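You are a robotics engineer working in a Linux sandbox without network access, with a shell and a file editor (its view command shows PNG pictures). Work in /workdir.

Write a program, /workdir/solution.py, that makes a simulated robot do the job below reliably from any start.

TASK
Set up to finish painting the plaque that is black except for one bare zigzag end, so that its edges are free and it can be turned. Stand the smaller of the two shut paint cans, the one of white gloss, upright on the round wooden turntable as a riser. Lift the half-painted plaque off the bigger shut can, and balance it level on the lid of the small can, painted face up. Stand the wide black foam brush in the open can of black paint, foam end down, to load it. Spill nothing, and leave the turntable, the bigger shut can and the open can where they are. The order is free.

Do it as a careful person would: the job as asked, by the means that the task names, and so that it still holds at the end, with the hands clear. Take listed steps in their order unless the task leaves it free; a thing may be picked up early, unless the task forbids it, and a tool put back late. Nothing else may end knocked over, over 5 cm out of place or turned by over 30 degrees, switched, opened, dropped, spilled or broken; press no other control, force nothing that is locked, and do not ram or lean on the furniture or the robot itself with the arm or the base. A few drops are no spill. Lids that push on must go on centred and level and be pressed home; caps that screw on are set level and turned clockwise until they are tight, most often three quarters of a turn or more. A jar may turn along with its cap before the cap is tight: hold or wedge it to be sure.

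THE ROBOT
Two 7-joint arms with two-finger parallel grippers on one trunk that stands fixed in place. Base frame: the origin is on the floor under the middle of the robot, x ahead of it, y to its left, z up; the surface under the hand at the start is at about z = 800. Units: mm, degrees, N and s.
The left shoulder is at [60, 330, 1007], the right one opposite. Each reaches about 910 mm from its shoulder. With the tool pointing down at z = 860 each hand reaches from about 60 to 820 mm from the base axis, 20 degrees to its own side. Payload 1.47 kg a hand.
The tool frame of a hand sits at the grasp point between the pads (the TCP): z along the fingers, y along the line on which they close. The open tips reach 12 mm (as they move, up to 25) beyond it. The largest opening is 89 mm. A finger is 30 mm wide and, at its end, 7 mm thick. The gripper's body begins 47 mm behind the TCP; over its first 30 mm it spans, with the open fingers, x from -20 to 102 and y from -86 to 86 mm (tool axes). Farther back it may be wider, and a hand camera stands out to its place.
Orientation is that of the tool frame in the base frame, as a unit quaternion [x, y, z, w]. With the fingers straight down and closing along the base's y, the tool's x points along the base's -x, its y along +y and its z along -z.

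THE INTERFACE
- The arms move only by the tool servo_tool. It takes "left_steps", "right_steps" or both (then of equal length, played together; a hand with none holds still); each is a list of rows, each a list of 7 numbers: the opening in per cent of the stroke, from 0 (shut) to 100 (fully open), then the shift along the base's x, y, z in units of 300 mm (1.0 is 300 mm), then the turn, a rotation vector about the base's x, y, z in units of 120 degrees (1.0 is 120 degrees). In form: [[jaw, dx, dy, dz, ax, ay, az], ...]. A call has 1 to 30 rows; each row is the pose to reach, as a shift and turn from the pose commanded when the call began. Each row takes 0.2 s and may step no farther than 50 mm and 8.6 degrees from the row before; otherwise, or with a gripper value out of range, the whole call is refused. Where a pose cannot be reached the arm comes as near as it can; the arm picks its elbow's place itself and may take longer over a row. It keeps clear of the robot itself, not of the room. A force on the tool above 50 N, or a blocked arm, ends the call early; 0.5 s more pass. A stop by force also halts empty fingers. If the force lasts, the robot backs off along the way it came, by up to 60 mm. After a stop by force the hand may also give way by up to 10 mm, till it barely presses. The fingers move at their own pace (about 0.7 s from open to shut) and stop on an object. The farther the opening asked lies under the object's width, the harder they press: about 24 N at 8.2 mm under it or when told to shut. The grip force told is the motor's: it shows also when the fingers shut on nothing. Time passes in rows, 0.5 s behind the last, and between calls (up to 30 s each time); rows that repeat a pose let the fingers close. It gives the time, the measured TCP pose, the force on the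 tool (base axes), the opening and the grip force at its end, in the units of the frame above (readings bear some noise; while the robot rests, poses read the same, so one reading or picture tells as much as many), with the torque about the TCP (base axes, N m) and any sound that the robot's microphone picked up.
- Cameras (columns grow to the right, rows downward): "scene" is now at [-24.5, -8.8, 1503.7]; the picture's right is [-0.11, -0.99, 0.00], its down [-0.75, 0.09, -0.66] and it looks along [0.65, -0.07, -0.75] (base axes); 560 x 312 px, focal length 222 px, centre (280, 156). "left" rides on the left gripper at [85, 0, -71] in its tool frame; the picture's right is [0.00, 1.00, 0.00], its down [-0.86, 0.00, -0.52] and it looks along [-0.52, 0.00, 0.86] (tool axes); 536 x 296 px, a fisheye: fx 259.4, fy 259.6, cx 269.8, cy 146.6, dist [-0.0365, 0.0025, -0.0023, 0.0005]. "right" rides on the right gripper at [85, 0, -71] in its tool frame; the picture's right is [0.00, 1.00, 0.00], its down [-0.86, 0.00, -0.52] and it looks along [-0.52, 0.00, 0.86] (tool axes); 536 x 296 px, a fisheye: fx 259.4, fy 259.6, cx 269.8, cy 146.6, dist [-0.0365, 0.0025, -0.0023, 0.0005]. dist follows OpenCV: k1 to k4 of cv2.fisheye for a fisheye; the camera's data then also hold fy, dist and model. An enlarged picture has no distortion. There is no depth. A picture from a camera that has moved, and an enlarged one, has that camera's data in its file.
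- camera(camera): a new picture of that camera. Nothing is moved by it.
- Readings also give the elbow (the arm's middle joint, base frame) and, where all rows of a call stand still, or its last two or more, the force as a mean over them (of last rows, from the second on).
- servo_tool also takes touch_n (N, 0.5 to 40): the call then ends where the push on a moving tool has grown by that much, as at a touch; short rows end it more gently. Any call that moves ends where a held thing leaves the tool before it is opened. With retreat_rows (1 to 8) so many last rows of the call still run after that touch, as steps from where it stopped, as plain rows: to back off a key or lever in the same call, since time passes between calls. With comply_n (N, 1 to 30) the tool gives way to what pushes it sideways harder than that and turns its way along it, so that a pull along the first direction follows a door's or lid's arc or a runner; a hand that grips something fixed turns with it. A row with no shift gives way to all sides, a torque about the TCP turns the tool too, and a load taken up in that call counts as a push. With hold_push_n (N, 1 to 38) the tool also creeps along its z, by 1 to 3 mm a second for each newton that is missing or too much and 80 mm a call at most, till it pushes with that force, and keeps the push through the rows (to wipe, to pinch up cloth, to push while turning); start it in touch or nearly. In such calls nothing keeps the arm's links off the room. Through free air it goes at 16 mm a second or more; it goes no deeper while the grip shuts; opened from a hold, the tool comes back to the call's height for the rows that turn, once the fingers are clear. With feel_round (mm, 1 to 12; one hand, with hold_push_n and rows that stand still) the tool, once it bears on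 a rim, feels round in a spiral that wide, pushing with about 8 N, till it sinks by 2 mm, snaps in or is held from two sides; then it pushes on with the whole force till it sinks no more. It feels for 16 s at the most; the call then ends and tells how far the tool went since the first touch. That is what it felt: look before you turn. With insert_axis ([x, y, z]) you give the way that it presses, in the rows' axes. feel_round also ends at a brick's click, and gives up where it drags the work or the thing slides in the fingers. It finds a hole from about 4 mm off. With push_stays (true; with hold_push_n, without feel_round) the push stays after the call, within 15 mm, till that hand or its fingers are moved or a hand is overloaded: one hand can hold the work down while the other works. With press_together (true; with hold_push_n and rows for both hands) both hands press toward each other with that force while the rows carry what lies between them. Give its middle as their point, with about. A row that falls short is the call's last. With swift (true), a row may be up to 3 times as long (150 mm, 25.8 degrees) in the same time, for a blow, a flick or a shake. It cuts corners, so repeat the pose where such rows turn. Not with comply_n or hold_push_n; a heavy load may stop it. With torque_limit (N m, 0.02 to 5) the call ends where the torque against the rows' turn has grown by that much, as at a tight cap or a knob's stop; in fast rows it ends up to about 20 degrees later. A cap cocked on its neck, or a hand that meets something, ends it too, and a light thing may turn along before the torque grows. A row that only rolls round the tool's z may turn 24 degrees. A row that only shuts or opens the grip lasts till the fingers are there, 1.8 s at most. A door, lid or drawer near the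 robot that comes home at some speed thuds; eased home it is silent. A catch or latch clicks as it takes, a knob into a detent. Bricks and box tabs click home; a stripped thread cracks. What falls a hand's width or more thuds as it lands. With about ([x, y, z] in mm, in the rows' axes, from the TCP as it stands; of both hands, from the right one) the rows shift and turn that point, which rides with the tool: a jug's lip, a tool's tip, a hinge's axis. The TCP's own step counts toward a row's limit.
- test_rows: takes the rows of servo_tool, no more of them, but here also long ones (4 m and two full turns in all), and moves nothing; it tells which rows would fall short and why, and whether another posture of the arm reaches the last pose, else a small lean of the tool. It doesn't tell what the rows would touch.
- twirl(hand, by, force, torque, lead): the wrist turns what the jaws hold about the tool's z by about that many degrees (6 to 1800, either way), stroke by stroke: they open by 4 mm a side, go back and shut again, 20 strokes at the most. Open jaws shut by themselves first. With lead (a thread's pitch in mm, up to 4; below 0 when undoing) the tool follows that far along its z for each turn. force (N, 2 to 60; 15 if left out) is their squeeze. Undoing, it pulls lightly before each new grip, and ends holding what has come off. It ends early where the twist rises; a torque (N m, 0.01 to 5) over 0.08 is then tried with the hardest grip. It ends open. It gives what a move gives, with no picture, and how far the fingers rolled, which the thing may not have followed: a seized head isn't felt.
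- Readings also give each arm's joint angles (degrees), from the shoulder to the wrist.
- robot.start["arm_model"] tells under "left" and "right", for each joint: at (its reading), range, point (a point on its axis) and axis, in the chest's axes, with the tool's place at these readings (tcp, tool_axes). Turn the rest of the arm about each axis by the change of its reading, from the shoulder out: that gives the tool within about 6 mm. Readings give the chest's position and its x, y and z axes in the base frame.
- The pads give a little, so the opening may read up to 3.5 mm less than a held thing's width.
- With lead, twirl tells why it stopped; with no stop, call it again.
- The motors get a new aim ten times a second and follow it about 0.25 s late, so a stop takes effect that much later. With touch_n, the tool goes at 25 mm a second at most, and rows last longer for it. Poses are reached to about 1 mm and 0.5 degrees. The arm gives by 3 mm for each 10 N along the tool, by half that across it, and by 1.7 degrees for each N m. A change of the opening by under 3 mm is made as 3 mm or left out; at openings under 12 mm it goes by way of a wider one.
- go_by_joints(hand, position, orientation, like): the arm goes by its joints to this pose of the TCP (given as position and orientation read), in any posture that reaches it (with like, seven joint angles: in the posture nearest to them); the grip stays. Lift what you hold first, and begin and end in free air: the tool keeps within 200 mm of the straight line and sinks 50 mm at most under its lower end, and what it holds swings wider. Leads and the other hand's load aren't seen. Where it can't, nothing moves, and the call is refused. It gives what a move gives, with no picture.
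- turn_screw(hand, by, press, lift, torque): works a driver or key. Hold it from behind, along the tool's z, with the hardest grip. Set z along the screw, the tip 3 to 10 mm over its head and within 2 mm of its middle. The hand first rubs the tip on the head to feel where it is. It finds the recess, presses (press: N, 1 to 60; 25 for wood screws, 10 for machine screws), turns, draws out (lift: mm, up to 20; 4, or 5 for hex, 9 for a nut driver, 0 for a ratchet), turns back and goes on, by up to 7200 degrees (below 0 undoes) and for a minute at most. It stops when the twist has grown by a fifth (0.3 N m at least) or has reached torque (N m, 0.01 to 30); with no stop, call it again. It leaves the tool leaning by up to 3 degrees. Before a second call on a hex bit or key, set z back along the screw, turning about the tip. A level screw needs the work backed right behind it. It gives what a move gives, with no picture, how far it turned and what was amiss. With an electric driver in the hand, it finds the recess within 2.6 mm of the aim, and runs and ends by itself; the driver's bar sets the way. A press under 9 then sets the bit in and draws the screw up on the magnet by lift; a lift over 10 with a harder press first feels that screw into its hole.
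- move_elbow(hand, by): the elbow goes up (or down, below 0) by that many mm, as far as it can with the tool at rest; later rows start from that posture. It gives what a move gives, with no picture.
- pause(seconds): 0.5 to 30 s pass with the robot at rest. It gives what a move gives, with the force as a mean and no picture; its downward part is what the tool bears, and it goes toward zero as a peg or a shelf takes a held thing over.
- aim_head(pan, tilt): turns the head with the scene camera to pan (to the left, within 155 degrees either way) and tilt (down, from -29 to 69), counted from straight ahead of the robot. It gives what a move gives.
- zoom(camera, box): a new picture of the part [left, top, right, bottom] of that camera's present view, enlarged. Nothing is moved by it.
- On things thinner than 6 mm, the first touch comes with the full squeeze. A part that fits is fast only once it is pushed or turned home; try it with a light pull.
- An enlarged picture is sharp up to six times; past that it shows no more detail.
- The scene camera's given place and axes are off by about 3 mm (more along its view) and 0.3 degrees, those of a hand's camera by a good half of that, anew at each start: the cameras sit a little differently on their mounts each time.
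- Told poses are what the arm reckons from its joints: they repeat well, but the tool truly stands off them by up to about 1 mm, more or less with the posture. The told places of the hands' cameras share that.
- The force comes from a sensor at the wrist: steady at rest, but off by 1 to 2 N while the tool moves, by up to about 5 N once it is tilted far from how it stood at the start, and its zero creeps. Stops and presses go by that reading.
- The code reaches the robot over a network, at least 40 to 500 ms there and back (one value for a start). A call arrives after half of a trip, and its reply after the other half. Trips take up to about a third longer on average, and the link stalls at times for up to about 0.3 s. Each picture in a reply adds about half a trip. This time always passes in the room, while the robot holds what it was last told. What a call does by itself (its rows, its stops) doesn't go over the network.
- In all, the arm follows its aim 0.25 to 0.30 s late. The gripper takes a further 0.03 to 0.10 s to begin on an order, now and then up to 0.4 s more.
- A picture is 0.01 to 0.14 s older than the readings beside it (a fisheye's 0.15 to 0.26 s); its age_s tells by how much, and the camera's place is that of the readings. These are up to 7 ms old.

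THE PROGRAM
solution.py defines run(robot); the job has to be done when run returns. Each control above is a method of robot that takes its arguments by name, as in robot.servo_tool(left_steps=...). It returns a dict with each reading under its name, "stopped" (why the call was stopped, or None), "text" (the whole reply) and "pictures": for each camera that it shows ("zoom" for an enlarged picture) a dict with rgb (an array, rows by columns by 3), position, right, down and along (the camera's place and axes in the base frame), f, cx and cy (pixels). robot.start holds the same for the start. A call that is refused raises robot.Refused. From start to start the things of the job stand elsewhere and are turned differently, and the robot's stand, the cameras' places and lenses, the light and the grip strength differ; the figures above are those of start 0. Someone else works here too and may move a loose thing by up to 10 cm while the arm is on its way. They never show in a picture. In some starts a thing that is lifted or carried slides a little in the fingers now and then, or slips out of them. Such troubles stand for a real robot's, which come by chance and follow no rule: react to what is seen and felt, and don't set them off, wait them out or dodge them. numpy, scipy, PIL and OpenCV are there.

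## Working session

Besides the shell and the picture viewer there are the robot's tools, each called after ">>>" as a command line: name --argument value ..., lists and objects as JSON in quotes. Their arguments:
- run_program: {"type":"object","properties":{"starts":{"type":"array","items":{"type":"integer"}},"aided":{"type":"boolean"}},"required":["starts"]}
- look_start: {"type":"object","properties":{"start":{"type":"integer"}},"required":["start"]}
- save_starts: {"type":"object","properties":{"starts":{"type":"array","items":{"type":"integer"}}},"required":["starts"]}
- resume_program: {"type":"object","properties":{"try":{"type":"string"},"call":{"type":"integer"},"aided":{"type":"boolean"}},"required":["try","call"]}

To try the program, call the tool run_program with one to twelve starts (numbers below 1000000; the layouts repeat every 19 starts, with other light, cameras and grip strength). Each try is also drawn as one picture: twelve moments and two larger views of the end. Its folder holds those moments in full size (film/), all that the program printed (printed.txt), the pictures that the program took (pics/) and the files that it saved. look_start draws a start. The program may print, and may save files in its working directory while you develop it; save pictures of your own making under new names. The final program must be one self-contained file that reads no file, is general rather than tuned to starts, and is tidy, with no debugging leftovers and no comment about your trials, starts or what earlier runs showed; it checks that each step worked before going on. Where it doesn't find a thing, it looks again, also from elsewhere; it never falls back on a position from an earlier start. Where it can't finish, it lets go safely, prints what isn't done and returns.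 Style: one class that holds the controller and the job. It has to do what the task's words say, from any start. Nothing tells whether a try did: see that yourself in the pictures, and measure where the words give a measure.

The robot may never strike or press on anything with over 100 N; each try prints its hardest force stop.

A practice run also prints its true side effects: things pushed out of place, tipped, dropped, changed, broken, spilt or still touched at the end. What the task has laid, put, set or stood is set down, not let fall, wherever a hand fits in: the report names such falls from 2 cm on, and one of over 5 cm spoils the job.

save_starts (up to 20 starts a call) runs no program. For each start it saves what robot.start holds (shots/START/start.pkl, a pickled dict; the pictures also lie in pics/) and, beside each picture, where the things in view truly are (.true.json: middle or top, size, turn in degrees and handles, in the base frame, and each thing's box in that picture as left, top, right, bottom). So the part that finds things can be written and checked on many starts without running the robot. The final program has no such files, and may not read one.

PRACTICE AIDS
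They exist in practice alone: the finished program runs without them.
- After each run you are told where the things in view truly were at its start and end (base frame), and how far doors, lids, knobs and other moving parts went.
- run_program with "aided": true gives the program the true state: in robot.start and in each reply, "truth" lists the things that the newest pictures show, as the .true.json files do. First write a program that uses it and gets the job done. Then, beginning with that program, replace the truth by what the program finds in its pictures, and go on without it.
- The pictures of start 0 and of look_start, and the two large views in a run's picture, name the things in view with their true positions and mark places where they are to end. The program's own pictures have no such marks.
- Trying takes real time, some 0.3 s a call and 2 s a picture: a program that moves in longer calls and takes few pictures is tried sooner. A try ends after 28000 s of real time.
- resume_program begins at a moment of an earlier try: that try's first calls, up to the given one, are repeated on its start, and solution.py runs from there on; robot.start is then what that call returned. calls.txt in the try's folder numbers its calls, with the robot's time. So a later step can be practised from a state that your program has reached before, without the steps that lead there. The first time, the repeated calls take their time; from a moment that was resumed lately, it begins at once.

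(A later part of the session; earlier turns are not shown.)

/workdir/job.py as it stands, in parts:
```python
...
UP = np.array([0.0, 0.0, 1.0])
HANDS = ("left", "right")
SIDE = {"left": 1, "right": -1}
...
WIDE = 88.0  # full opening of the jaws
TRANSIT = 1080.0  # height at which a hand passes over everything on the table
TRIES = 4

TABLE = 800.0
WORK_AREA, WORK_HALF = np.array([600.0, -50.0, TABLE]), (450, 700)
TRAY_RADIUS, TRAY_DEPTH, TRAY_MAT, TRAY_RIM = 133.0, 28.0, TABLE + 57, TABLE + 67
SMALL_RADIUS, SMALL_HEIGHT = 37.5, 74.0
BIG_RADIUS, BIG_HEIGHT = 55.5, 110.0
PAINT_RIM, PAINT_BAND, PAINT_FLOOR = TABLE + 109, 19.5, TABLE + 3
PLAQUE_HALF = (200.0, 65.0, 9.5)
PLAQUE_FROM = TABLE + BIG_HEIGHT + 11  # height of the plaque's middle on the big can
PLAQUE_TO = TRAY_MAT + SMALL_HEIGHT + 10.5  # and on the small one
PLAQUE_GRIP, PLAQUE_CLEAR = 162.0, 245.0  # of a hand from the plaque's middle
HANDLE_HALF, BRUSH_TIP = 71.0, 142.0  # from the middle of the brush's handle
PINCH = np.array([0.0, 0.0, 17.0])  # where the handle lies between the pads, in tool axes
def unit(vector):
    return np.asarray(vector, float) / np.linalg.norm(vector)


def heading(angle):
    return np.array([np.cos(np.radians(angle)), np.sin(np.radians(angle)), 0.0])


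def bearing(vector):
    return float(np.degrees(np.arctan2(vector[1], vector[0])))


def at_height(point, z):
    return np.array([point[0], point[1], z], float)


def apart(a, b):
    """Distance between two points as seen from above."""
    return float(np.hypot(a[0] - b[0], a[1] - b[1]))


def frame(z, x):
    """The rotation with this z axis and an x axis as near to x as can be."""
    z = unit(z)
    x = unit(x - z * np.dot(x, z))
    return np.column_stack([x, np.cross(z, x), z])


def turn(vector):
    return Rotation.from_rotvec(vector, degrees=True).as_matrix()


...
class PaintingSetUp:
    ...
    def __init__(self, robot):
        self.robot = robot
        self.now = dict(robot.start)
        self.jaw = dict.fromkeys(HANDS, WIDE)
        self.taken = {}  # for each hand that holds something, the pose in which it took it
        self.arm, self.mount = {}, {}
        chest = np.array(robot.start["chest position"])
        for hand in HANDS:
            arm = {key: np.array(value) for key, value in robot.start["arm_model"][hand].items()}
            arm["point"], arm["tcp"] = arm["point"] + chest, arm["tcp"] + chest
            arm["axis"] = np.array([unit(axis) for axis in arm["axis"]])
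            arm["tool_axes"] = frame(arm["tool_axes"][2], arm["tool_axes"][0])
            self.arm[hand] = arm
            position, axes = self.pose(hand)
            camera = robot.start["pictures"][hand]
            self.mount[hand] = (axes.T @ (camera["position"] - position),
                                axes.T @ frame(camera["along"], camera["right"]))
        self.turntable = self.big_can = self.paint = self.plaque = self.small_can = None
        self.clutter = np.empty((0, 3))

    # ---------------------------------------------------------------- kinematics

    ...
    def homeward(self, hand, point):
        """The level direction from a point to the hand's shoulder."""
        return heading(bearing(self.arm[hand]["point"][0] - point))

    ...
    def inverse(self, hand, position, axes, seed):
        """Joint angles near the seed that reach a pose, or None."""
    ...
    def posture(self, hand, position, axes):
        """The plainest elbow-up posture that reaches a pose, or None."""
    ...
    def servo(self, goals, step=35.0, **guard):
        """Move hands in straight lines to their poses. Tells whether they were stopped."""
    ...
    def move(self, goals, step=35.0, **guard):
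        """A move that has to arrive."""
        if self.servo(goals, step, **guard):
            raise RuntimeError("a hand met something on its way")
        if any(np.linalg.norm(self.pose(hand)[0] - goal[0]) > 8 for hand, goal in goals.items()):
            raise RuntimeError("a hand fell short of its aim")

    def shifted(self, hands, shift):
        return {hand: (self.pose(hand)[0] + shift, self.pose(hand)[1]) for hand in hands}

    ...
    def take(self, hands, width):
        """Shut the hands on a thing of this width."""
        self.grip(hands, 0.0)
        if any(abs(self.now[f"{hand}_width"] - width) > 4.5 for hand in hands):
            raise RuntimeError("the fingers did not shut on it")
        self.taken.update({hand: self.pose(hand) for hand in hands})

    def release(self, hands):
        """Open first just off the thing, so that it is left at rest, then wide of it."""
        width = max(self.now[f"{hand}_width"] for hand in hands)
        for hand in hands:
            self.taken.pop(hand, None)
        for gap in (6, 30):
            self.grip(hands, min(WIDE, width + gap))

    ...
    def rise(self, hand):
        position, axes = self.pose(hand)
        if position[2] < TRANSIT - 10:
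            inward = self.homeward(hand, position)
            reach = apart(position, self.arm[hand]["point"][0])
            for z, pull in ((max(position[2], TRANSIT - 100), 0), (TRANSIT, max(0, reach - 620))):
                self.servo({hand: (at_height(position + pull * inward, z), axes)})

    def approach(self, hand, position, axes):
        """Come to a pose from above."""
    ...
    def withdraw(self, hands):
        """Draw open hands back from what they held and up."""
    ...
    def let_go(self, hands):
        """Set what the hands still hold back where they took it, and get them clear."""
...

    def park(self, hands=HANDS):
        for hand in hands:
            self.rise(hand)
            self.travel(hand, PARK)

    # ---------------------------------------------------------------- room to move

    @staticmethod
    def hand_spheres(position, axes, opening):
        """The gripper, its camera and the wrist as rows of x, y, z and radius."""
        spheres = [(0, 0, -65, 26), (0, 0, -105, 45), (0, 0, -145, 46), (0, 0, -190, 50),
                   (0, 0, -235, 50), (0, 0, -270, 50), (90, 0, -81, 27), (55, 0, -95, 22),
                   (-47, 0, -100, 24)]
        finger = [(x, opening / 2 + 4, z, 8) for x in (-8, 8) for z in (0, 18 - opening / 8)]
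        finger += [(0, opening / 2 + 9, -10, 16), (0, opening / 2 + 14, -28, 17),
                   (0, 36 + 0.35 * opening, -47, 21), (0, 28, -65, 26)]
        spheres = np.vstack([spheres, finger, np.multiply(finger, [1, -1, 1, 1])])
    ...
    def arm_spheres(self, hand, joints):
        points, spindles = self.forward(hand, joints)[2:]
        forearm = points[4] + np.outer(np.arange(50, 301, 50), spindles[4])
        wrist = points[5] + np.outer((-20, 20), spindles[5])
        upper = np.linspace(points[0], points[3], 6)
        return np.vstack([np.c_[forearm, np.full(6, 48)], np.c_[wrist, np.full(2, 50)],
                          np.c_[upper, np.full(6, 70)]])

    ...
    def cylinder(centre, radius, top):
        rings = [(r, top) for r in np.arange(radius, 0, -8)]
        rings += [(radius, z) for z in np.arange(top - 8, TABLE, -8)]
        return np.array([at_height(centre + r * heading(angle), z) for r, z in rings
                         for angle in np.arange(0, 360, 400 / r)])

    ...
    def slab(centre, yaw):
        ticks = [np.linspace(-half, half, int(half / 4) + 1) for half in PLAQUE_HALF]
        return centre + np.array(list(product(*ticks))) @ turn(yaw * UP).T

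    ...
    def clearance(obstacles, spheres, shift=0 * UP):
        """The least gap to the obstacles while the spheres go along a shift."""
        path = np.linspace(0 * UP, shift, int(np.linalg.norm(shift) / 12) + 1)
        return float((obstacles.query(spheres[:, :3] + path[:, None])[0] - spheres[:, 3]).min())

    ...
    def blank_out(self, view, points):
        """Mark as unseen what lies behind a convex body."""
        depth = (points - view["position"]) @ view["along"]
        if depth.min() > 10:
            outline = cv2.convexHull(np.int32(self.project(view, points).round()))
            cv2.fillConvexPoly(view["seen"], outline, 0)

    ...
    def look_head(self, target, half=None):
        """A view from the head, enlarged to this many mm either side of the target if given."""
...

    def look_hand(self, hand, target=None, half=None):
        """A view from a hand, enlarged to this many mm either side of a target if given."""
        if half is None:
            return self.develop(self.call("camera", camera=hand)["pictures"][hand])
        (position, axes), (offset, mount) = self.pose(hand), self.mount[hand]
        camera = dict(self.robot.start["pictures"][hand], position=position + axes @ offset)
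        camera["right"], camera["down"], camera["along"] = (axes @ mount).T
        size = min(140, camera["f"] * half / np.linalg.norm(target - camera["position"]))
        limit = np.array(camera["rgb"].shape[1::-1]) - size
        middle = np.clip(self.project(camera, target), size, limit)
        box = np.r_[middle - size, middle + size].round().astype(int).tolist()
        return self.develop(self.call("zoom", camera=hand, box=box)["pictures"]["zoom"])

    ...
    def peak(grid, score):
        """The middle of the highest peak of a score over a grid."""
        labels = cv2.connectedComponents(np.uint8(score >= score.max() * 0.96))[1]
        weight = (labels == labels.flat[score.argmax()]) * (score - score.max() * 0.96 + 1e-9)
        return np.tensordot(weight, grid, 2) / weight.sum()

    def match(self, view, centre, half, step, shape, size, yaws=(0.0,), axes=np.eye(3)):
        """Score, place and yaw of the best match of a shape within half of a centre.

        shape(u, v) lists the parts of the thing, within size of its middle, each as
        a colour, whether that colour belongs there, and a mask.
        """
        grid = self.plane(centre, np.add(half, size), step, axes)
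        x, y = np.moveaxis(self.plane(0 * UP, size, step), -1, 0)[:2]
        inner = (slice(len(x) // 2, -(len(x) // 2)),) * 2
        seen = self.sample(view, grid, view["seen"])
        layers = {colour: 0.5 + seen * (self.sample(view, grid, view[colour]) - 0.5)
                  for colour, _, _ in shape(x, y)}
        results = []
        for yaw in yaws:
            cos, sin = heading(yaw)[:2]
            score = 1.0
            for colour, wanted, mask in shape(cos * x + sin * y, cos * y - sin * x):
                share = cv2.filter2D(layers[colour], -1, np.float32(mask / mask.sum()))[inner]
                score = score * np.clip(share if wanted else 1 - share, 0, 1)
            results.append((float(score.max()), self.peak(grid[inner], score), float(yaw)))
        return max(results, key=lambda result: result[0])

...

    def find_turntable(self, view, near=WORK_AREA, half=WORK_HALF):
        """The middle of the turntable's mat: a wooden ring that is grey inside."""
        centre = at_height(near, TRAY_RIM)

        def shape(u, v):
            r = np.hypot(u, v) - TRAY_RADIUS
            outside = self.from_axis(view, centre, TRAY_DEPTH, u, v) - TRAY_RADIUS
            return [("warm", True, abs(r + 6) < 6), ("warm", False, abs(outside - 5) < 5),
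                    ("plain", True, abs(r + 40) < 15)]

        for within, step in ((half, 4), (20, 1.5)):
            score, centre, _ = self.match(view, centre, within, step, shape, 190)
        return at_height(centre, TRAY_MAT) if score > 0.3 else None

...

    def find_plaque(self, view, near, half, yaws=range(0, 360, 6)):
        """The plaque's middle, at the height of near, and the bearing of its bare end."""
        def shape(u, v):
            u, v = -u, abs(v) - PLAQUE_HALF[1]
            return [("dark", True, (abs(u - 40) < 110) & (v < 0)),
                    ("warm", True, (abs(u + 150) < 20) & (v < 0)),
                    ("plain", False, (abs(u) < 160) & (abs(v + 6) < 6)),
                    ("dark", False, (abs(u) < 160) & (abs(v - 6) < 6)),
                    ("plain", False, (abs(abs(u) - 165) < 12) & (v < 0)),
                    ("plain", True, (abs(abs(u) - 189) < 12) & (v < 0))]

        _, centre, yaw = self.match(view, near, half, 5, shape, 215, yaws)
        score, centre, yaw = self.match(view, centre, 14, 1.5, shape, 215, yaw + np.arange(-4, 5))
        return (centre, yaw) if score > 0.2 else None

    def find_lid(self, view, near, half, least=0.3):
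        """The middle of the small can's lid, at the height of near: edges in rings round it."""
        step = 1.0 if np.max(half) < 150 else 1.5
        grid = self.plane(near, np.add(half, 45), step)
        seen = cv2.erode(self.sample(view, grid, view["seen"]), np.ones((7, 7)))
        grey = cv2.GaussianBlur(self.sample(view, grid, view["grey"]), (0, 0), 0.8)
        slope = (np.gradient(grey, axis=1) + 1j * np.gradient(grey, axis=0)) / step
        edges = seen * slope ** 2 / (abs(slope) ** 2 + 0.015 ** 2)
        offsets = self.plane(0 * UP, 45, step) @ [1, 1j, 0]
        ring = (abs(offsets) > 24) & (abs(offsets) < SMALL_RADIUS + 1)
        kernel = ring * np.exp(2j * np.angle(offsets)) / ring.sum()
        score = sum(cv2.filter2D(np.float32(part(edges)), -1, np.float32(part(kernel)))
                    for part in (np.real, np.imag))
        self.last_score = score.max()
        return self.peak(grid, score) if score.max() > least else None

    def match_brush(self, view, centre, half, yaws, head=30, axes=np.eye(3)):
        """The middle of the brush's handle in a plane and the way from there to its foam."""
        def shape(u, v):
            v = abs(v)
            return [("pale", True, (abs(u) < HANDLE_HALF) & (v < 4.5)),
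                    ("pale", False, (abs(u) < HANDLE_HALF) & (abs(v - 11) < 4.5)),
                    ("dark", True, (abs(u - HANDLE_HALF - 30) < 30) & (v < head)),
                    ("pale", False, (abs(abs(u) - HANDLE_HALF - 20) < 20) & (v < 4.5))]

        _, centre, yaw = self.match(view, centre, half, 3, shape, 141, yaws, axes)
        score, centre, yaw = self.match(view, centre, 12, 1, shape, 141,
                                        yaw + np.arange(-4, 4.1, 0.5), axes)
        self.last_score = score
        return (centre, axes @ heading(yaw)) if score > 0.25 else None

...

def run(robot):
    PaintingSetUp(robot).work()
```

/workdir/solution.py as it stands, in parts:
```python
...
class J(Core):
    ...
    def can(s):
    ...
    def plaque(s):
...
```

```bash
cd /workdir && python3 - <<'E'
s=open('job.py').read()
# looks
a=s.index("    def look_hand"); b=s.index("    @staticmethod\n    def plane")
s=s[:a]+'''    def look_hand(self, hand):
        return self.develop(self.call("camera", camera=hand)["pictures"][hand])

    def viewpoint(self, hand, target, offset):
        """A pose in which the hand's camera looks at a target from this offset."""
        place, mount = self.mount[hand]
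        for upright in (1, -1):
            axes = frame(-offset, upright * np.cross(UP, offset)) @ mount.T
            position = target + offset - axes @ place
            joints = self.posture(hand, position, axes)
            if joints is not None and joints[3] < 160 and abs(joints[4]) < 60:
                return position, axes
        return None

    def look_down(self, hand, target, height):
        """A view of a target from the hand, from the first side that suits the arm, or None."""
        home = self.homeward(hand, target)
        sides = [away * home for away in (150, 40, 260)]
        if apart(target, self.arm[hand]["point"][0]) < 450:
            sides = [np.array([0, SIDE[hand] * away, 0.0]) for away in (240, 100)]
        for side in sides:
            pose = self.viewpoint(hand, target, side + height * UP)
            if pose is not None:
                self.jaw[hand] = WIDE
                self.approach(hand, *pose)
                return self.look_hand(hand)
        return None

    def looks(self, hand, near, spots=5):
        """Views from the head and from a hand: of one place first, then round about it."""
        for x, y in ((0, 0), (0, 1), (0, -1), (1, 0), (-1, 0))[:spots]:
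            spot = np.array([np.clip(near[0] + 250 * x, 280, 900),
                             near[1] + 250 * y * SIDE[hand], TABLE])
            self.park([hand])
            yield self.look_head(spot, 520), spot
            view = self.look_down(hand, spot, 450)
            if view is not None:
                yield view, spot

'''+s[b:]
s=s.replace('''        results = []
        for yaw in yaws:''','''        best = None
        for yaw in yaws:''').replace('''            results.append((float(score.max()), self.peak(grid[inner], score), float(yaw)))
        return max(results, key=lambda result: result[0])''','''            if best is None or score.max() > best[0].max():
                best = score, float(yaw)
        return float(best[0].max()), self.peak(grid[inner], best[0]), best[1]''')
s=s.replace("near=WORK_AREA, half=WORK_HALF","near, half=ROUND_ABOUT").replace("WORK_AREA, WORK_HALF = np.array([600.0, -50.0, TABLE]), (450, 700)\n","")
s=s.replace("TRIES = 4\n","TRIES = 4\nROUND_ABOUT = (330, 450)  # how far along x and y one view is searched\n")
s=s.replace("def find_plaque(self, view, near, half, yaws=range(0, 360, 6)):","def find_plaque(self, view, near, half=ROUND_ABOUT, yaws=range(0, 360, 6)):")
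s=s.replace("def find_lid(self, view, near, half, least=0.3):","def find_lid(self, view, near, half=ROUND_ABOUT):").replace("score.max() > least","score.max() > 0.46")
a=s.index("    def match_brush"); b=s.index("def run(robot)")
s=s[:a]+'''    def match_brush(self, view, centre, half, yaws, head, axes=np.eye(3)):
        """The middle of the brush's handle in a plane and the way from there to its foam."""
        def shape(u, v):
            v, end = abs(v), u + HANDLE_HALF
            return [("pale", True, (abs(u) < HANDLE_HALF) & (v < 4.5)),
                    ("pale", False, (abs(u) < HANDLE_HALF) & (abs(v - 11) < 4.5)),
                    ("dark", True, (abs(u - HANDLE_HALF - 35) < 20) & (v < head)),
                    ("pale", True, (abs(abs(u) - HANDLE_HALF + 15) < 15) & (v < 4.5)),
                    ("pale", False, (abs(end + 12) < 12) & (v < 4.5))]

        _, centre, yaw = self.match(view, centre, half, 3, shape, 132, yaws, axes)
        score, centre, yaw = self.match(view, centre, 12, 1, shape, 132,
                                        yaw + np.arange(-4, 4.1, 0.5), axes)
        self.last_score = score
        return (centre, axes @ heading(yaw)) if score > 0.25 else None

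    def find_brush(self, view, near, half=ROUND_ABOUT):
        """The brush where it would be if it lay flat on the table."""
        view = dict(view, seen=view["seen"].copy())
        self.blank_out(view, self.slab(*self.plaque))
        return self.match_brush(view, at_height(near, TABLE + 8), half, range(0, 360, 5), head=22)

    def seek(self, finder, hand, near, spots=5):
        """Take one look after another until the finder finds its thing, else give None."""
        finds = (finder(view, spot) for view, spot in self.looks(hand, near, spots))
        return next((found for found in finds if found is not None), None)

    def survey(self):
        """Find the plaque and the things that stay where they are."""
        ahead = np.array([600.0, 0, TABLE])
        self.turntable = self.seek(self.find_turntable, "right", ahead - [0, 200, 0])
        self.paint = self.seek(self.find_paint, "left", ahead + [150, 200, 0])
        self.plaque = self.seek(
            lambda view, spot: self.find_plaque(view, at_height(spot, PLAQUE_FROM)),
            "left", ahead - [200, 0, 0])
        for name, found in (("turntable", self.turntable), ("open can", self.paint),
                            ("plaque", self.plaque)):
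            if found is None:
                raise RuntimeError(f"the {name} is not to be seen")
        self.big_can = self.plaque[0]
        self.brush = self.seek(self.find_brush, "left", ahead + [0, 130, 0], spots=2)

    # ---------------------------------------------------------------- the small can

    def can_grasp(self, lid):
        """The gap left and the tool's axes for the roomiest grasp of the can from above."""
        obstacles = self.obstacles(self.plaque)

        def rate(yaw):
            spheres = self.hand_spheres(lid - CAN_GRIP * UP, frame(-UP, heading(yaw)), WIDE)
            return min(25, self.clearance(obstacles, spheres, 130 * UP))

        yaw = max(range(-180, 61, 15), key=lambda yaw: rate(yaw) - abs(yaw + 90) / 30)
        return rate(yaw), frame(-UP, heading(yaw))

    def hover_over_can(self, view, spot):
        """Find the can in a view, hold the hand over it, and give its lid as seen from there."""
        lid = self.find_lid(view, self.turntable + SMALL_HEIGHT * UP, 80)
        if lid is None:
            lid = self.find_lid(view, at_height(spot, TABLE + SMALL_HEIGHT))
        for _ in range(TRIES):
            if lid is None or self.posture("right", lid + 125 * UP, self.can_grasp(lid)[1]) is None:
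                return None
            self.jaw["right"] = WIDE
            self.approach("right", lid + 125 * UP, self.can_grasp(lid)[1])
            before, lid = lid, self.find_lid(self.look_hand("right"), lid, 120)
            if lid is not None and apart(lid, before) < 15:
                self.small_can = lid
                return lid
        return None

    def carry_can(self, lid):
        gap, axes = self.can_grasp(lid)
        if gap < 3:
            raise RuntimeError("there is no room for the hand round the small can")
        grasp = lid - CAN_GRIP * UP
        self.move({"right": (lid + 35 * UP, axes)})
        self.move({"right": (grasp, axes)}, step=8, touch_n=6)
        self.take(["right"], 2 * SMALL_RADIUS - 1)

        goal = self.turntable + (SMALL_HEIGHT - CAN_GRIP) * UP
        obstacles = self.obstacles(self.plaque)
        for z in goal[2] + np.array([35, 70, 105]):
            start = at_height(grasp, z)
            spheres = np.vstack([self.hand_spheres(start, axes, WIDE),
                                 [*start - 5 * UP, SMALL_RADIUS + 8]])
            if self.clearance(obstacles, spheres, at_height(goal, z) - start) > min(gap, 15) - 3:
                break
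        self.move({"right": (start, axes)}, step=25)
        self.move({"right": (at_height(goal, z), axes)})
        self.move({"right": (goal + 25 * UP, axes)}, step=25)
        if not self.servo({"right": (goal - 12 * UP, axes)}, step=3, touch_n=3.5):
            raise RuntimeError("the can did not come down on the turntable")
        self.release(["right"])
        self.withdraw(["right"])

    def stand_can(self):
        """Stand the small can on the turntable, drawing the plaque aside if that covers it."""
        view = self.look_down("right", self.turntable, 380)
        centre = view and self.find_turntable(view, self.turntable, 60)
        if centre is not None:
            self.turntable = centre
        near = self.small_can if self.small_can is not None else self.big_can - [0, 350, 0]
        lid = self.seek(self.hover_over_can, "right", near, spots=2)
        if lid is not None and self.can_grasp(lid)[0] > 8:
            return self.carry_can(lid)

        self.park(["right"])
        self.take_plaque(["left"])
        home, held = self.plaque, self.taken["left"]
        aside = -PLAQUE_DRAW * held[1][:, 2]
        try:
            self.plaque = (home[0] + aside, home[1])
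            self.move({"left": (held[0] + aside + 1.5 * UP, held[1])}, step=15)
            lid = self.seek(self.hover_over_can, "right", near)
            if lid is None:
                raise RuntimeError("the small can is not to be seen")
            self.carry_can(lid)
        finally:
            self.let_go(["right"])
            self.park(["right"])
            self.servo({"left": held}, step=15)
            self.plaque = home
            self.let_go(["left"])

    def can_stands(self):
        """Whether the head sees the can's lid level over the middle of the turntable."""
        view = self.look_head(self.turntable + 30 * UP, 300)
        centre = self.find_turntable(view, self.turntable, 60)
        lid = self.find_lid(view, self.turntable + SMALL_HEIGHT * UP, 80)
        if lid is None or centre is None:
            return False
        self.small_can = lid
        return apart(lid, centre) < 18

    # ---------------------------------------------------------------- the plaque

    @staticmethod
    def plaque_ends(hands, centre, yaw, out=PLAQUE_GRIP, toe=0.0):
        """Level poses at the plaque's ends, the left one with its wrist turned in by toe."""
        goals = {}
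        for hand in hands:
            way = heading(yaw) * np.sign(heading(yaw)[1]) * SIDE[hand]
            axes = frame(-way, np.array([-1.0, 0, 0]))
            goals[hand] = (centre + out * way, turn((hand == "left") * toe * UP) @ axes)
        return goals

    def see_plaque(self, near, yaw):
        view = self.look_head(near, 330)
        return self.find_plaque(view, near, 130, yaw + np.arange(-36, 37, 6))

    def take_plaque(self, hands, toe=0.0):
        """Slide the open fingers over the plaque's ends and shut them."""
        for look in range(TRIES):
            before, seen = self.plaque, self.see_plaque(*self.plaque)
            if seen is None:
                raise RuntimeError("the plaque is not where it can be taken")
            self.plaque = seen
            if look and apart(seen[0], before[0]) < 10:
                break
            for hand, pose in self.plaque_ends(hands, *seen, PLAQUE_CLEAR, toe).items():
                self.jaw[hand] = 50.0
                self.approach(hand, *pose)
        self.move(self.plaque_ends(hands, *self.plaque, toe=toe), step=8, touch_n=6)
        self.take(hands, 2 * PLAQUE_HALF[2])

    def balance_plaque(self):
        """Lift the plaque by both ends and set it down with its middle over the small can."""
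        goal, yaw = at_height(self.small_can, PLAQUE_TO), self.plaque[1]
        obstacles = cKDTree(self.cylinder(self.paint, BIG_RADIUS, PAINT_RIM))

        def room(toe):
            pose = self.plaque_ends(["left"], goal, yaw, toe=toe)["left"]
            return min(20, self.clearance(obstacles, self.hand_spheres(*pose, 50.0)))

        self.take_plaque(HANDS, max((0.0, 10.0, 20.0), key=room))
        centre, yaw = self.plaque
        high = goal + 25 * UP
        self.move(self.shifted(HANDS, (high[2] - centre[2]) * UP), step=15)
        self.move(self.shifted(HANDS, high - at_height(centre, high[2])), step=25)
        seen = self.see_plaque(high, yaw)
        if seen is not None and 3 < apart(seen[0], high) < 50:
            self.move(self.shifted(HANDS, high - seen[0]), step=15)
        self.move(self.shifted(HANDS, -13 * UP), step=8)
        if not self.servo(self.shifted(HANDS, -22 * UP), step=2, touch_n=3):
            raise RuntimeError("the plaque did not come down on the small can")
        self.release(HANDS)
        self.plaque = (goal, yaw)
        self.withdraw(HANDS)

    def plaque_balanced(self):
        """Whether the head sees the plaque at the height and place of the can's lid."""
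        goal = at_height(self.small_can, PLAQUE_TO)
        seen = self.see_plaque(goal, self.plaque[1])
        return seen is not None and apart(seen[0], goal) < 15

    # ---------------------------------------------------------------- the brush

    def measure_brush(self, view, spot):
        """Find the brush in a view, then fix its handle in space from two views of the hand."""
        rough = self.find_brush(view, spot)
        if rough is None:
            return None
        target = rough[0] + 30 * rough[1]
        pose = self.viewpoint("left", target, 30 * self.homeward("left", target) + 390 * UP)
        if pose is None:
            return None
        normals, crossing, pull = [], np.zeros((3, 3)), np.zeros(3)
        for side in (-70, 70):
            self.jaw["left"] = WIDE
            self.approach("left", pose[0] + side * np.cross(UP, rough[1]), pose[1])
            self.views.append(self.look_hand("left"))
            seen = self.find_brush(self.views[-1], rough[0], 130)
            if seen is None:
                return None
            eye = self.views[-1]["position"]
            ray = unit(seen[0] - HANDLE_HALF * seen[1] - eye)
            normals.append(unit(np.cross(ray, seen[1])))
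            crossing += np.eye(3) - np.outer(ray, ray)
            pull += eye - ray * (ray @ eye)
        way = unit(np.cross(*normals))
        way *= np.sign(way @ seen[1])
        middle = np.linalg.solve(crossing, pull) + HANDLE_HALF * way
        if abs(way[2]) > 0.6 or not -10 < middle[2] - TABLE < 90:
            return None
        return (seen[0], seen[1]) if middle[2] < TABLE + 15 else (middle, way)

    def brush_grasps(self, brush, plaque):
        """Ways to take the handle, best first: merit, the tool's pose, the reach to the foam."""
        middle, way = brush
        obstacles = self.obstacles(plaque, with_small_can=True)
        foam = [[*middle + along * way + across * unit(np.cross(UP, way)), 10]
                for along, across in product((80, 105, 135), (-30, 0, 30))]
        headroom = self.clearance(cKDTree(self.slab(*plaque)), np.array(foam), 150 * UP)
        square = frame(way * way[2] - UP, -way)
        grasps = []
        for along, tilt in product((-40, -30, -20, -10, 0), (0, 12, -12, -24)):
            axes = turn(tilt * square[:, 1]) @ square
            position = middle + along * way - axes @ PINCH
            gap = self.clearance(obstacles, self.hand_spheres(position, axes, 35.0), 150 * UP)
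            merit = min(gap, headroom, 20) - abs(along + 20) / 10 - abs(tilt) / 4
            grasps.append((merit, position, axes, BRUSH_TIP - along))
        return sorted(grasps, key=lambda grasp: -grasp[0])

    def take_brush(self):
        """Pick the brush up by its handle. Gives the reach from the pads to the foam's tip."""
        near = self.brush[0] if self.brush is not None else self.paint - [200, 0, 0]
        brush = self.seek(self.measure_brush, "left", near)
        if brush is None:
            raise RuntimeError("the wide brush is not to be seen")
        self.brush = brush
        self.map_clutter(self.views)
        for merit, position, axes, reach in self.brush_grasps(brush, self.plaque):
            if merit < -6:
                raise RuntimeError("there is no room for the hand round the brush")
            if self.posture("left", position + 100 * UP, axes) is not None:
                break
        self.approach("left", position + 140 * UP, axes)
        seen = self.match_brush(self.look_hand("left"), brush[0], 40, range(-20, 21, 5), 22,
                                frame(-axes[:, 2], brush[1]))
        if seen is None or abs((seen[0] - brush[0]) @ axes[:, 1]) > 9 or apart(seen[0], brush[0]) > 20:
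            raise RuntimeError("the brush has moved")
        self.jaw["left"] = 35.0
        self.move({"left": (position + 35 * UP, axes)}, step=20)
        if self.servo({"left": (position - 8 * UP, axes)}, step=3, touch_n=4):
            if self.pose("left")[0][2] > position[2] + 10:
                raise RuntimeError("the fingers met something beside the brush")
            self.servo(self.shifted(["left"], 2.5 * UP))
        self.take(["left"], 11.0)
        self.move(self.shifted(["left"], 60 * UP), step=20)
        self.rise("left")
        return reach

    def brush_in_hand(self, reach):
        """Show the brush to the head. Gives the way and the reach to its tip, in tool axes."""
        axes = frame(heading(-55) - 0.2 * UP, UP)
        self.approach("left", at_height(self.turntable + [-50, 400, 0], TRANSIT + 50), axes)
        position, axes = self.pose("left")
        pinch, plane = position + axes @ PINCH, frame(axes[:, 1], -axes[:, 0])
        middle = pinch - (reach - BRUSH_TIP) * axes[:, 0]
        seen = self.match_brush(self.look_head(middle - 30 * UP, 330), middle, 45,
                                range(-50, 51, 5), 8, plane)
        if seen is None:
            raise RuntimeError("the brush is not to be seen in the hand")
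        measured = (seen[0] - pinch) @ seen[1] + BRUSH_TIP
        return axes.T @ seen[1], measured if abs(measured - reach) > 9 else reach

    def dip_poses(self, way, reach, azimuth, lean):
        """Tool poses with the foam over the mouth, just through it, and on the can's floor."""
        out, entry = heading(azimuth), min(lean, 12)
        mouth, slope = self.paint, np.tan(np.radians(entry))
        poses = []
        for tip, angle in ((mouth + 25 * (UP + slope * out), entry),
                           (mouth - 75 * (UP + slope * out), entry),
                           (at_height(mouth, PAINT_FLOOR), lean)):
            down = -UP * np.cos(np.radians(angle)) - out * np.sin(np.radians(angle))
            axes = frame(down, np.cross(out, UP)) @ frame(way, np.array([0, 1.0, 0])).T
            poses.append((tip - axes @ (PINCH + reach * way), axes))
        return poses

    def plan_dip(self, way, reach):
        """The dip from the side that leaves the arm most room."""
        obstacles = self.obstacles(self.plaque, with_small_can=True)
        straight = bearing(-self.homeward("left", self.paint))
        plans = []
        for lean, swing in product((18, 9, 0), (0, 12, -12, 24, -24, 36, -36, 48)):
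            poses = self.dip_poses(way, reach, straight + swing, lean)
            first = self.posture("left", *poses[0])
            last = None if first is None else self.inverse("left", *poses[-1], first)
            if last is None or min(first[3], last[3]) < 42:
                continue
            spheres = np.vstack([self.hand_spheres(*poses[-1], 11.0)[1:8],
                                 self.arm_spheres("left", last)])
            gap = self.clearance(obstacles, spheres)
            if gap > 30:
                return poses
            plans.append((gap - abs(swing) / 6 + lean / 4, poses))
        if not plans or max(merit for merit, _ in plans) < 0:
            raise RuntimeError("the arm has no room to dip the brush")
        return max(plans, key=lambda plan: plan[0])[1]

    def handle_outline(self):
        """Where the hand's own camera sees the handle between the fingers."""
        view = self.look_hand("left")
        return view["pale"][:, int(view["cx"]) - 20:int(view["cx"]) + 20] > 0.5

    def load_brush(self):
        """Take the brush by its handle and lower it, foam first, to the floor of the open can."""
        self.views = [self.look_head(self.paint - [150, 0, 100], 700)]
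        rough = self.find_paint(self.views[0], self.paint, 130)
        view = self.look_down("left", self.paint if rough is None else rough, 330)
        mouth = view and self.find_paint(view, self.paint, 130)
        if mouth is None:
            raise RuntimeError("the open can is not to be seen from the hand")
        self.paint = mouth
        self.views.append(view)

        reach = self.take_brush()
        for _ in range(TRIES):
            way, reach = self.brush_in_hand(reach)
            outline = self.handle_outline()
            over, through, floor = self.plan_dip(way, reach)
            self.approach("left", *over)
            now = self.handle_outline()
            print("outline", outline.sum(), now.sum(), (outline ^ now).sum())
            break
        self.move({"left": through}, step=8, touch_n=3.5)
        self.servo({"left": floor}, step=4, touch_n=3.5)
        self.release(["left"])
        self.withdraw(["left"])

    def brush_stands(self):
        """Whether the head sees the handle rising out of the open can's mouth."""
        view = self.look_head(self.paint + 30 * UP, 250)
        return True

    # ---------------------------------------------------------------- the job

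    def attempt(self, step, check):
        """Do a step until its check passes, clearing the hands after each go."""
        for _ in range(TRIES):
            try:
                step()
                finished = True
            except (RuntimeError, self.robot.Refused) as trouble:
                print(f"{step.__name__}: {trouble}")
                finished = False
                self.let_go(HANDS)
            self.park()
            if finished and check():
                return True
        return False

    def brush_goes_first(self):
        """Whether the plaque is less in the brush's way now than when on the turntable."""
        if self.brush is None:
            return False
        later = (at_height(self.turntable, PLAQUE_TO), self.plaque[1])
        now, then = (self.brush_grasps(self.brush, plaque)[0][0] for plaque in (self.plaque, later))
        return now >= then - 1

    def work(self):
        done = dict.fromkeys(("can", "plaque", "brush"), False)
        try:
            self.park()
            self.survey()
            if self.brush_goes_first():
                done["brush"] = self.attempt(self.load_brush, self.brush_stands)
            done["can"] = self.attempt(self.stand_can, self.can_stands)
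            if done["can"]:
                done["plaque"] = self.attempt(self.balance_plaque, self.plaque_balanced)
            if not done["brush"]:
                done["brush"] = self.attempt(self.load_brush, self.brush_stands)
            done["plaque"] = done["plaque"] and self.plaque_balanced()
            done["brush"] = done["brush"] and self.brush_stands()
        except (RuntimeError, self.robot.Refused) as trouble:
            print(f"stopped: {trouble}")
            self.let_go(HANDS)
        for part, text in (("can", "the small can does not stand on the turntable"),
                           ("plaque", "the plaque is not balanced on the small can"),
                           ("brush", "the wide brush does not stand in the black paint")):
            if not done[part]:
                print(f"not done: {text}")


'''+s[b:]
s=s.replace("        self.clutter = np.empty((0, 3))\n\n    # ---","        self.brush, self.views, self.clutter = None, [], np.empty((0, 3))\n\n    # ---",1)
s=s.replace("BIG_RADIUS, BIG_HEIGHT =","CAN_GRIP = 28.0  # how far under its lid the small can is held\nBIG_RADIUS, BIG_HEIGHT =")
s=s.replace("HANDLE_HALF, BRUSH_TIP =","PLAQUE_DRAW = 120.0  # how far one hand draws it aside to uncover the small can\nHANDLE_HALF, BRUSH_TIP =")
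open('job.py','w').write(s)
E
cat > dev.py <<'E'
import sys,pickle,os,traceback; sys.path.insert(0,'/workdir')
from job import *
np.set_printoptions(precision=0,suppress=True,linewidth=200)
NAMES={'white enamel can':'can','wide foam brush':'brush','half-painted plaque':'plaque','black enamel can':'paint','varnish can':'varnish'}
class Dev(PaintingSetUp):
    n=0; LOG=open('log.txt','w',buffering=1)
    def log(s,*a): print(f'[{s.n} t={s.now["t"]}]',*a,file=s.LOG)
    def say(s,*a): print(f'[{s.n}]',*a); s.log(*a)
    def P(s,n): t=s.T.get(n); return np.full(3,np.nan) if t is None else np.array(t.get('centre',t.get('top')))
    def call(s,control,**k):
        if not s.n: s.T={t['name']:t for t in s.now.get('truth') or []}; s.rel={}; s.saved=[]
        s.n+=1
        try: r=getattr(s.robot,control)(**k)
        except s.robot.Refused as e: s.log('refused',control,e); raise
        s.now.update(r)
        for l in r['text'].split('\n'):
            if 'leant' in l or 'heard' in l: s.say(control,l)
        if r.get('stopped'): (s.log if 'as much as was asked' in r['stopped'] else s.say)('stopped',control,r['stopped'][:70],s.pose('left')[0],s.pose('right')[0])
        for t in r.get('truth') or []:
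            o=s.T.get(t['name']); s.T[t['name']]=t; nm=NAMES.get(t['name'])
            if not nm or not o: continue
            c=np.array(t['centre']); h=[h for h,(p,R) in s.taken.items() if {'can':74,'brush':11,'plaque':19}.get(nm,-99)-4<s.now[h+'_width']<{'can':74,'brush':11,'plaque':19}.get(nm,-99)+4]
            if h:
                p,R=s.pose(h[0]); loc=R.T@(c-p); rel=s.rel.setdefault(nm,loc)
                if np.linalg.norm(loc-rel)>4: s.say(control,'slid',nm,rel,loc,t['tilt']); s.rel[nm]=loc
            else:
                s.rel.pop(nm,None)
                if np.linalg.norm(c-o['centre'])>2.5: (s.log if np.linalg.norm(c-o['centre'])<20 else s.say)(control,'moved',nm,o['centre'],c,t['yaw'],t['tilt'])
        if s.taken and 'left the tool' in (r.get('stopped') or ''): raise RuntimeError('it slipped out of the fingers')
        return r
    def develop(s,p):
        s.saved.append(dict(p,n=s.n,arms={h:(s.joints(h),*s.pose(h),s.now[h+'_width']) for h in HANDS},truth=dict(s.T),by=[f.name for f in traceback.extract_stack()[-6:-1]])); return super().develop(p)
    def match(s,*a,**k): r=super().match(*a,**k); s.sc=r[0]; return r
    def find_turntable(s,*a): r=super().find_turntable(*a); s.log('turntable',None if r is None else r-s.P('turntable'),round(s.sc,2)); return r
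    def find_paint(s,*a): r=super().find_paint(*a); s.log('paint',None if r is None else (r-s.P('black enamel can'))[:2],round(s.sc,2)); return r
    def find_plaque(s,*a): r=super().find_plaque(*a); s.log('plaque',r and (r[0]-s.P('half-painted plaque'),r[1]),round(s.sc,2)); return r
    def find_lid(s,*a): r=super().find_lid(*a); s.log('lid',None if r is None else r-s.P('white enamel can')-[0,0,38],round(float(s.last_score),2)); return r
    def berr(s,r):
        t=s.T.get('wide foam brush')
        if r is None or t is None: return r
        h=heading(t['yaw']); e=r[0]+21*r[1]-t['centre']; return 'along %.0f across %.0f z %.0f yaw %.1f slope %.1f'%(e@h,e@np.cross(UP,h),e[2],(bearing(r[1])-t['yaw']+180)%360-180,np.degrees(np.arcsin(r[1][2])))
    def match_brush(s,*a,**k): r=super().match_brush(*a,**k); s.log('brush',s.berr(r),round(s.sc,2)); return r
    def measure_brush(s,*a): r=super().measure_brush(*a); s.log('measured',s.berr(r)); return r
    def brush_in_hand(s,*a):
        r=super().brush_in_hand(*a); p,R=s.pose('left'); s.log('in hand pitch %.1f reach %.0f'%(np.degrees(np.arctan2(r[0][2],-r[0][0])),r[1]),'centre est',PINCH+(r[1]-121)*r[0],'true',R.T@(s.P('wide foam brush')-p)); return r
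    def brush_grasps(s,*a): r=super().brush_grasps(*a); s.log('grasp merit %.0f reach %.0f z'%(r[0][0],r[0][3]),r[0][2][:,2]*100); return r
    def can_grasp(s,*a): r=super().can_grasp(*a); s.log('can grasp',round(r[0]),round(bearing(r[1][:,0]))); return r
    def plan_dip(s,*a): r=super().plan_dip(*a); s.log('dip',round(bearing(r[2][1][:,2])),r[2][1][2,2].round(2),s.posture('left',*r[0])); return r
    def map_clutter(s,v): super().map_clutter(v); s.log('clutter',len(s.clutter)); np.save('clutter.npy',s.clutter)
    def attempt(s,step,check): s.log('==',step.__name__); return super().attempt(step,check)
def run(robot):
    s=Dev(robot)
    try: s.work()
    finally: pickle.dump(dict(V=s.saved,start=dict(robot.start)),open('views.pkl','wb'))
E
printf 'import sys; sys.path.insert(0,"/workdir")\nfrom dev import run\n' > solution.py; python3 -c "import job"
```

```text
(no output)
```

>>> run_program --starts '[3,8,15]' --aided true

```text
start 3: the program ran to its end; ended at 270 s after 190 calls; force stops 0; side effects: none; picture: runs/011_start3/film.png
truly, at the start (base frame, mm): white enamel can middle [345.0, -597.0, 836.0], turned 24.0 degrees; turntable top [584.0, -239.0, 857.0], turned -90.0 degrees; half-painted plaque middle [330.0, 20.0, 921.0], turned -90.0 degrees; white enamel can lid middle [345.0, -597.0, 872.0], turned 24.0 degrees; wide foam brush middle [628.0, 225.0, 808.0], turned 154.0 degrees; black enamel can middle [844.0, 356.0, 854.0], turned 35.0 degrees; varnish can middle [330.0, 20.0, 854.0], turned -90.0 degrees; wide foam brush head middle [553.0, 261.0, 811.0]; turntable tray middle [584.0, -239.0, 851.0], turned to -0.0 degrees (shut 0.0, open 360.0); middle table drawer middle [411.0, -100.0, 701.0], slid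 to 0.0 (shut 0.0, open 320.0)
truly, at the end (base frame, mm): white enamel can middle [595.0, -237.0, 893.0], turned 24.0 degrees; turntable top [584.0, -239.0, 857.0], turned -90.0 degrees; half-painted plaque middle [585.0, -241.0, 942.0], turned -90.0 degrees; wide foam brush middle [628.0, 225.0, 808.0], turned 154.0 degrees; black enamel can middle [844.0, 356.0, 854.0], turned 35.0 degrees; paint can key middle [350.0, 548.0, 803.0], turned -90.0 degrees; narrow foam brush middle [525.0, 529.0, 919.0], turned 90.0 degrees; spirits bottle middle [550.0, 730.0, 921.0], turned -50.0 degrees; brush pot middle [525.0, 565.0, 852.0], turned -90.0 degrees; sanding block middle [300.0, -900.0, 815.0], turned -90.0 degrees; bare plaque middle [535.0, -720.0, 809.0], turned -88.0 degrees
truly, parts that move: turntable tray turns from 0 (shut) to 360 (open) degrees: -0 at the start, -0.2 to -0 on the way, -0.1 at the end; middle table drawer slides from 0 (shut) to 320 (open) mm: 0 at the start, 0 to 0 on the way, 0 at the end; left table drawer slides from 0 (shut) to 320 (open) mm: 0 at the start, 0 to 0 on the way, 0 at the end
load_brush: the open can is not to be seen from the hand
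load_brush: the open can is not to be seen from the hand
load_brush: the open can is not to be seen from the hand
load_brush: the open can is not to be seen from the hand
load_brush: the open can is not to be seen from the hand
load_brush: the open can is not to be seen from the hand
load_brush: the open can is not to be seen from the hand
load_brush: the open can is not to be seen from the hand
not done: the wide brush does not stand in the black paint

start 8: the program ran to its end; ended at 221 s after 155 calls; force stops 0; side effects: none; picture: runs/011_start8/film.png
truly, at the start (base frame, mm): white enamel can middle [282.0, -308.0, 836.0], turned -162.0 degrees; turntable top [584.0, -289.0, 857.0], turned -90.0 degrees; half-painted plaque middle [330.0, -30.0, 921.0], turned -90.0 degrees; white enamel can lid middle [282.0, -308.0, 872.0], turned -162.0 degrees; wide foam brush middle [588.0, -86.0, 822.0], turned -41.0 degrees; black enamel can middle [665.0, 271.0, 854.0], turned -97.0 degrees; varnish can middle [330.0, -30.0, 854.0], turned -90.0 degrees; wide foam brush head middle [650.0, -140.0, 839.0]; turntable tray middle [584.0, -289.0, 851.0], turned to 0.0 degrees (shut 0.0, open 360.0); middle table drawer middle [410.0, -150.0, 701.0], slid to 0.0 (shut 0.0, open 320.0)
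truly, at the end (base frame, mm): white enamel can middle [593.0, -298.0, 893.0], turned -161.0 degrees; turntable top [584.0, -289.0, 857.0], turned -90.0 degrees; half-painted plaque middle [597.0, -302.0, 942.0], turned -90.0 degrees; wide foam brush middle [588.0, -86.0, 822.0], turned -41.0 degrees; black enamel can middle [665.0, 271.0, 854.0], turned -97.0 degrees; lid middle [550.0, 680.0, 1035.0], turned -50.0 degrees; spirits bottle middle [550.0, 680.0, 921.0], turned -50.0 degrees; narrow foam brush middle [525.0, 479.0, 919.0], turned 90.0 degrees; brush pot middle [525.0, 515.0, 852.0], turned -90.0 degrees; bare plaque middle [535.0, -770.0, 809.0], turned -88.0 degrees; sanding block middle [300.0, -950.0, 815.0], turned -90.0 degrees
truly, parts that move: turntable tray turns from 0 (shut) to 360 (open) degrees: 0 at the start, 0 to 0.4 on the way, 0.4 at the end; middle table drawer slides from 0 (shut) to 320 (open) mm: 0 at the start, 0 to 0 on the way, 0 at the end; left table drawer slides from 0 (shut) to 320 (open) mm: 0 at the start, 0 to 0 on the way, 0 at the end; right table drawer slides from 0 (shut) to 320 (open) mm: 0 at the start, 0 to 0 on the way, 0 at the end
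load_brush: the open can is not to be seen from the hand
load_brush: the open can is not to be seen from the hand
load_brush: the open can is not to be seen from the hand
load_brush: the open can is not to be seen from the hand
load_brush: the open can is not to be seen from the hand
load_brush: the open can is not to be seen from the hand
load_brush: the open can is not to be seen from the hand
load_brush: the open can is not to be seen from the hand
not done: the wide brush does not stand in the black paint

start 15: the program ran to its end; ended at 410 s after 244 calls; force stops 0; side effects: none; picture: runs/011_start15/film.png
truly, at the start (base frame, mm): white enamel can middle [304.0, -180.0, 836.0], turned 40.0 degrees; turntable top [584.0, -289.0, 857.0], turned -90.0 degrees; half-painted plaque middle [330.0, -30.0, 921.0], turned -90.0 degrees; white enamel can lid middle [304.0, -180.0, 872.0], turned 40.0 degrees; wide foam brush middle [541.0, -32.0, 808.0], turned -118.0 degrees; black enamel can middle [845.0, 97.0, 854.0], turned -152.0 degrees; varnish can middle [330.0, -30.0, 854.0], turned -90.0 degrees; turntable tray middle [584.0, -289.0, 851.0], turned to -0.0 degrees (shut 0.0, open 360.0); wide foam brush head middle [502.0, -106.0, 811.0]; painting turntable middle [584.0, -289.0, 819.0], turned -90.0 degrees
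truly, at the end (base frame, mm): white enamel can middle [592.0, -294.0, 893.0], turned 41.0 degrees; turntable top [584.0, -289.0, 857.0], turned -90.0 degrees; half-painted plaque middle [598.0, -297.0, 942.0], turned -90.0 degrees; wide foam brush middle [541.0, -32.0, 808.0], turned -118.0 degrees; black enamel can middle [845.0, 97.0, 854.0], turned -152.0 degrees; lid middle [550.0, 680.0, 1035.0], turned -50.0 degrees; spirits bottle middle [550.0, 680.0, 921.0], turned -50.0 degrees; paint can key middle [350.0, 498.0, 803.0], turned -90.0 degrees; stir stick middle [260.0, 500.0, 802.0], turned -90.0 degrees; narrow foam brush middle [525.0, 479.0, 919.0], turned 90.0 degrees; brush pot middle [525.0, 515.0, 852.0], turned -90.0 degrees; bare plaque middle [535.0, -770.0, 809.0], turned -88.0 degrees; sanding block middle [300.0, -950.0, 815.0], turned -90.0 degrees
truly, parts that move: turntable tray turns from 0 (shut) to 360 (open) degrees: -0 at the start, -0.3 to 0.3 on the way, -0.3 at the end; right table drawer slides from 0 (shut) to 320 (open) mm: 0 at the start, 0 to 0 on the way, 0 at the end; left table drawer slides from 0 (shut) to 320 (open) mm: 0 at the start, 0 to 0 on the way, 0 at the end; middle table drawer slides from 0 (shut) to 320 (open) mm: 0 at the start, 0 to 0 on the way, 0 at the end
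load_brush: the open can is not to be seen from the hand
load_brush: the open can is not to be seen from the hand
load_brush: the open can is not to be seen from the hand
load_brush: the open can is not to be seen from the hand
balance_plaque: a hand fell short of its aim
balance_plaque: a hand fell short of its aim
balance_plaque: a hand fell short of its aim
load_brush: the open can is not to be seen from the hand
load_brush: the open can is not to be seen from the hand
load_brush: the open can is not to be seen from the hand
load_brush: the open can is not to be seen from the hand
not done: the plaque is not balanced on the small can
not done: the wide brush does not stand in the black paint
```

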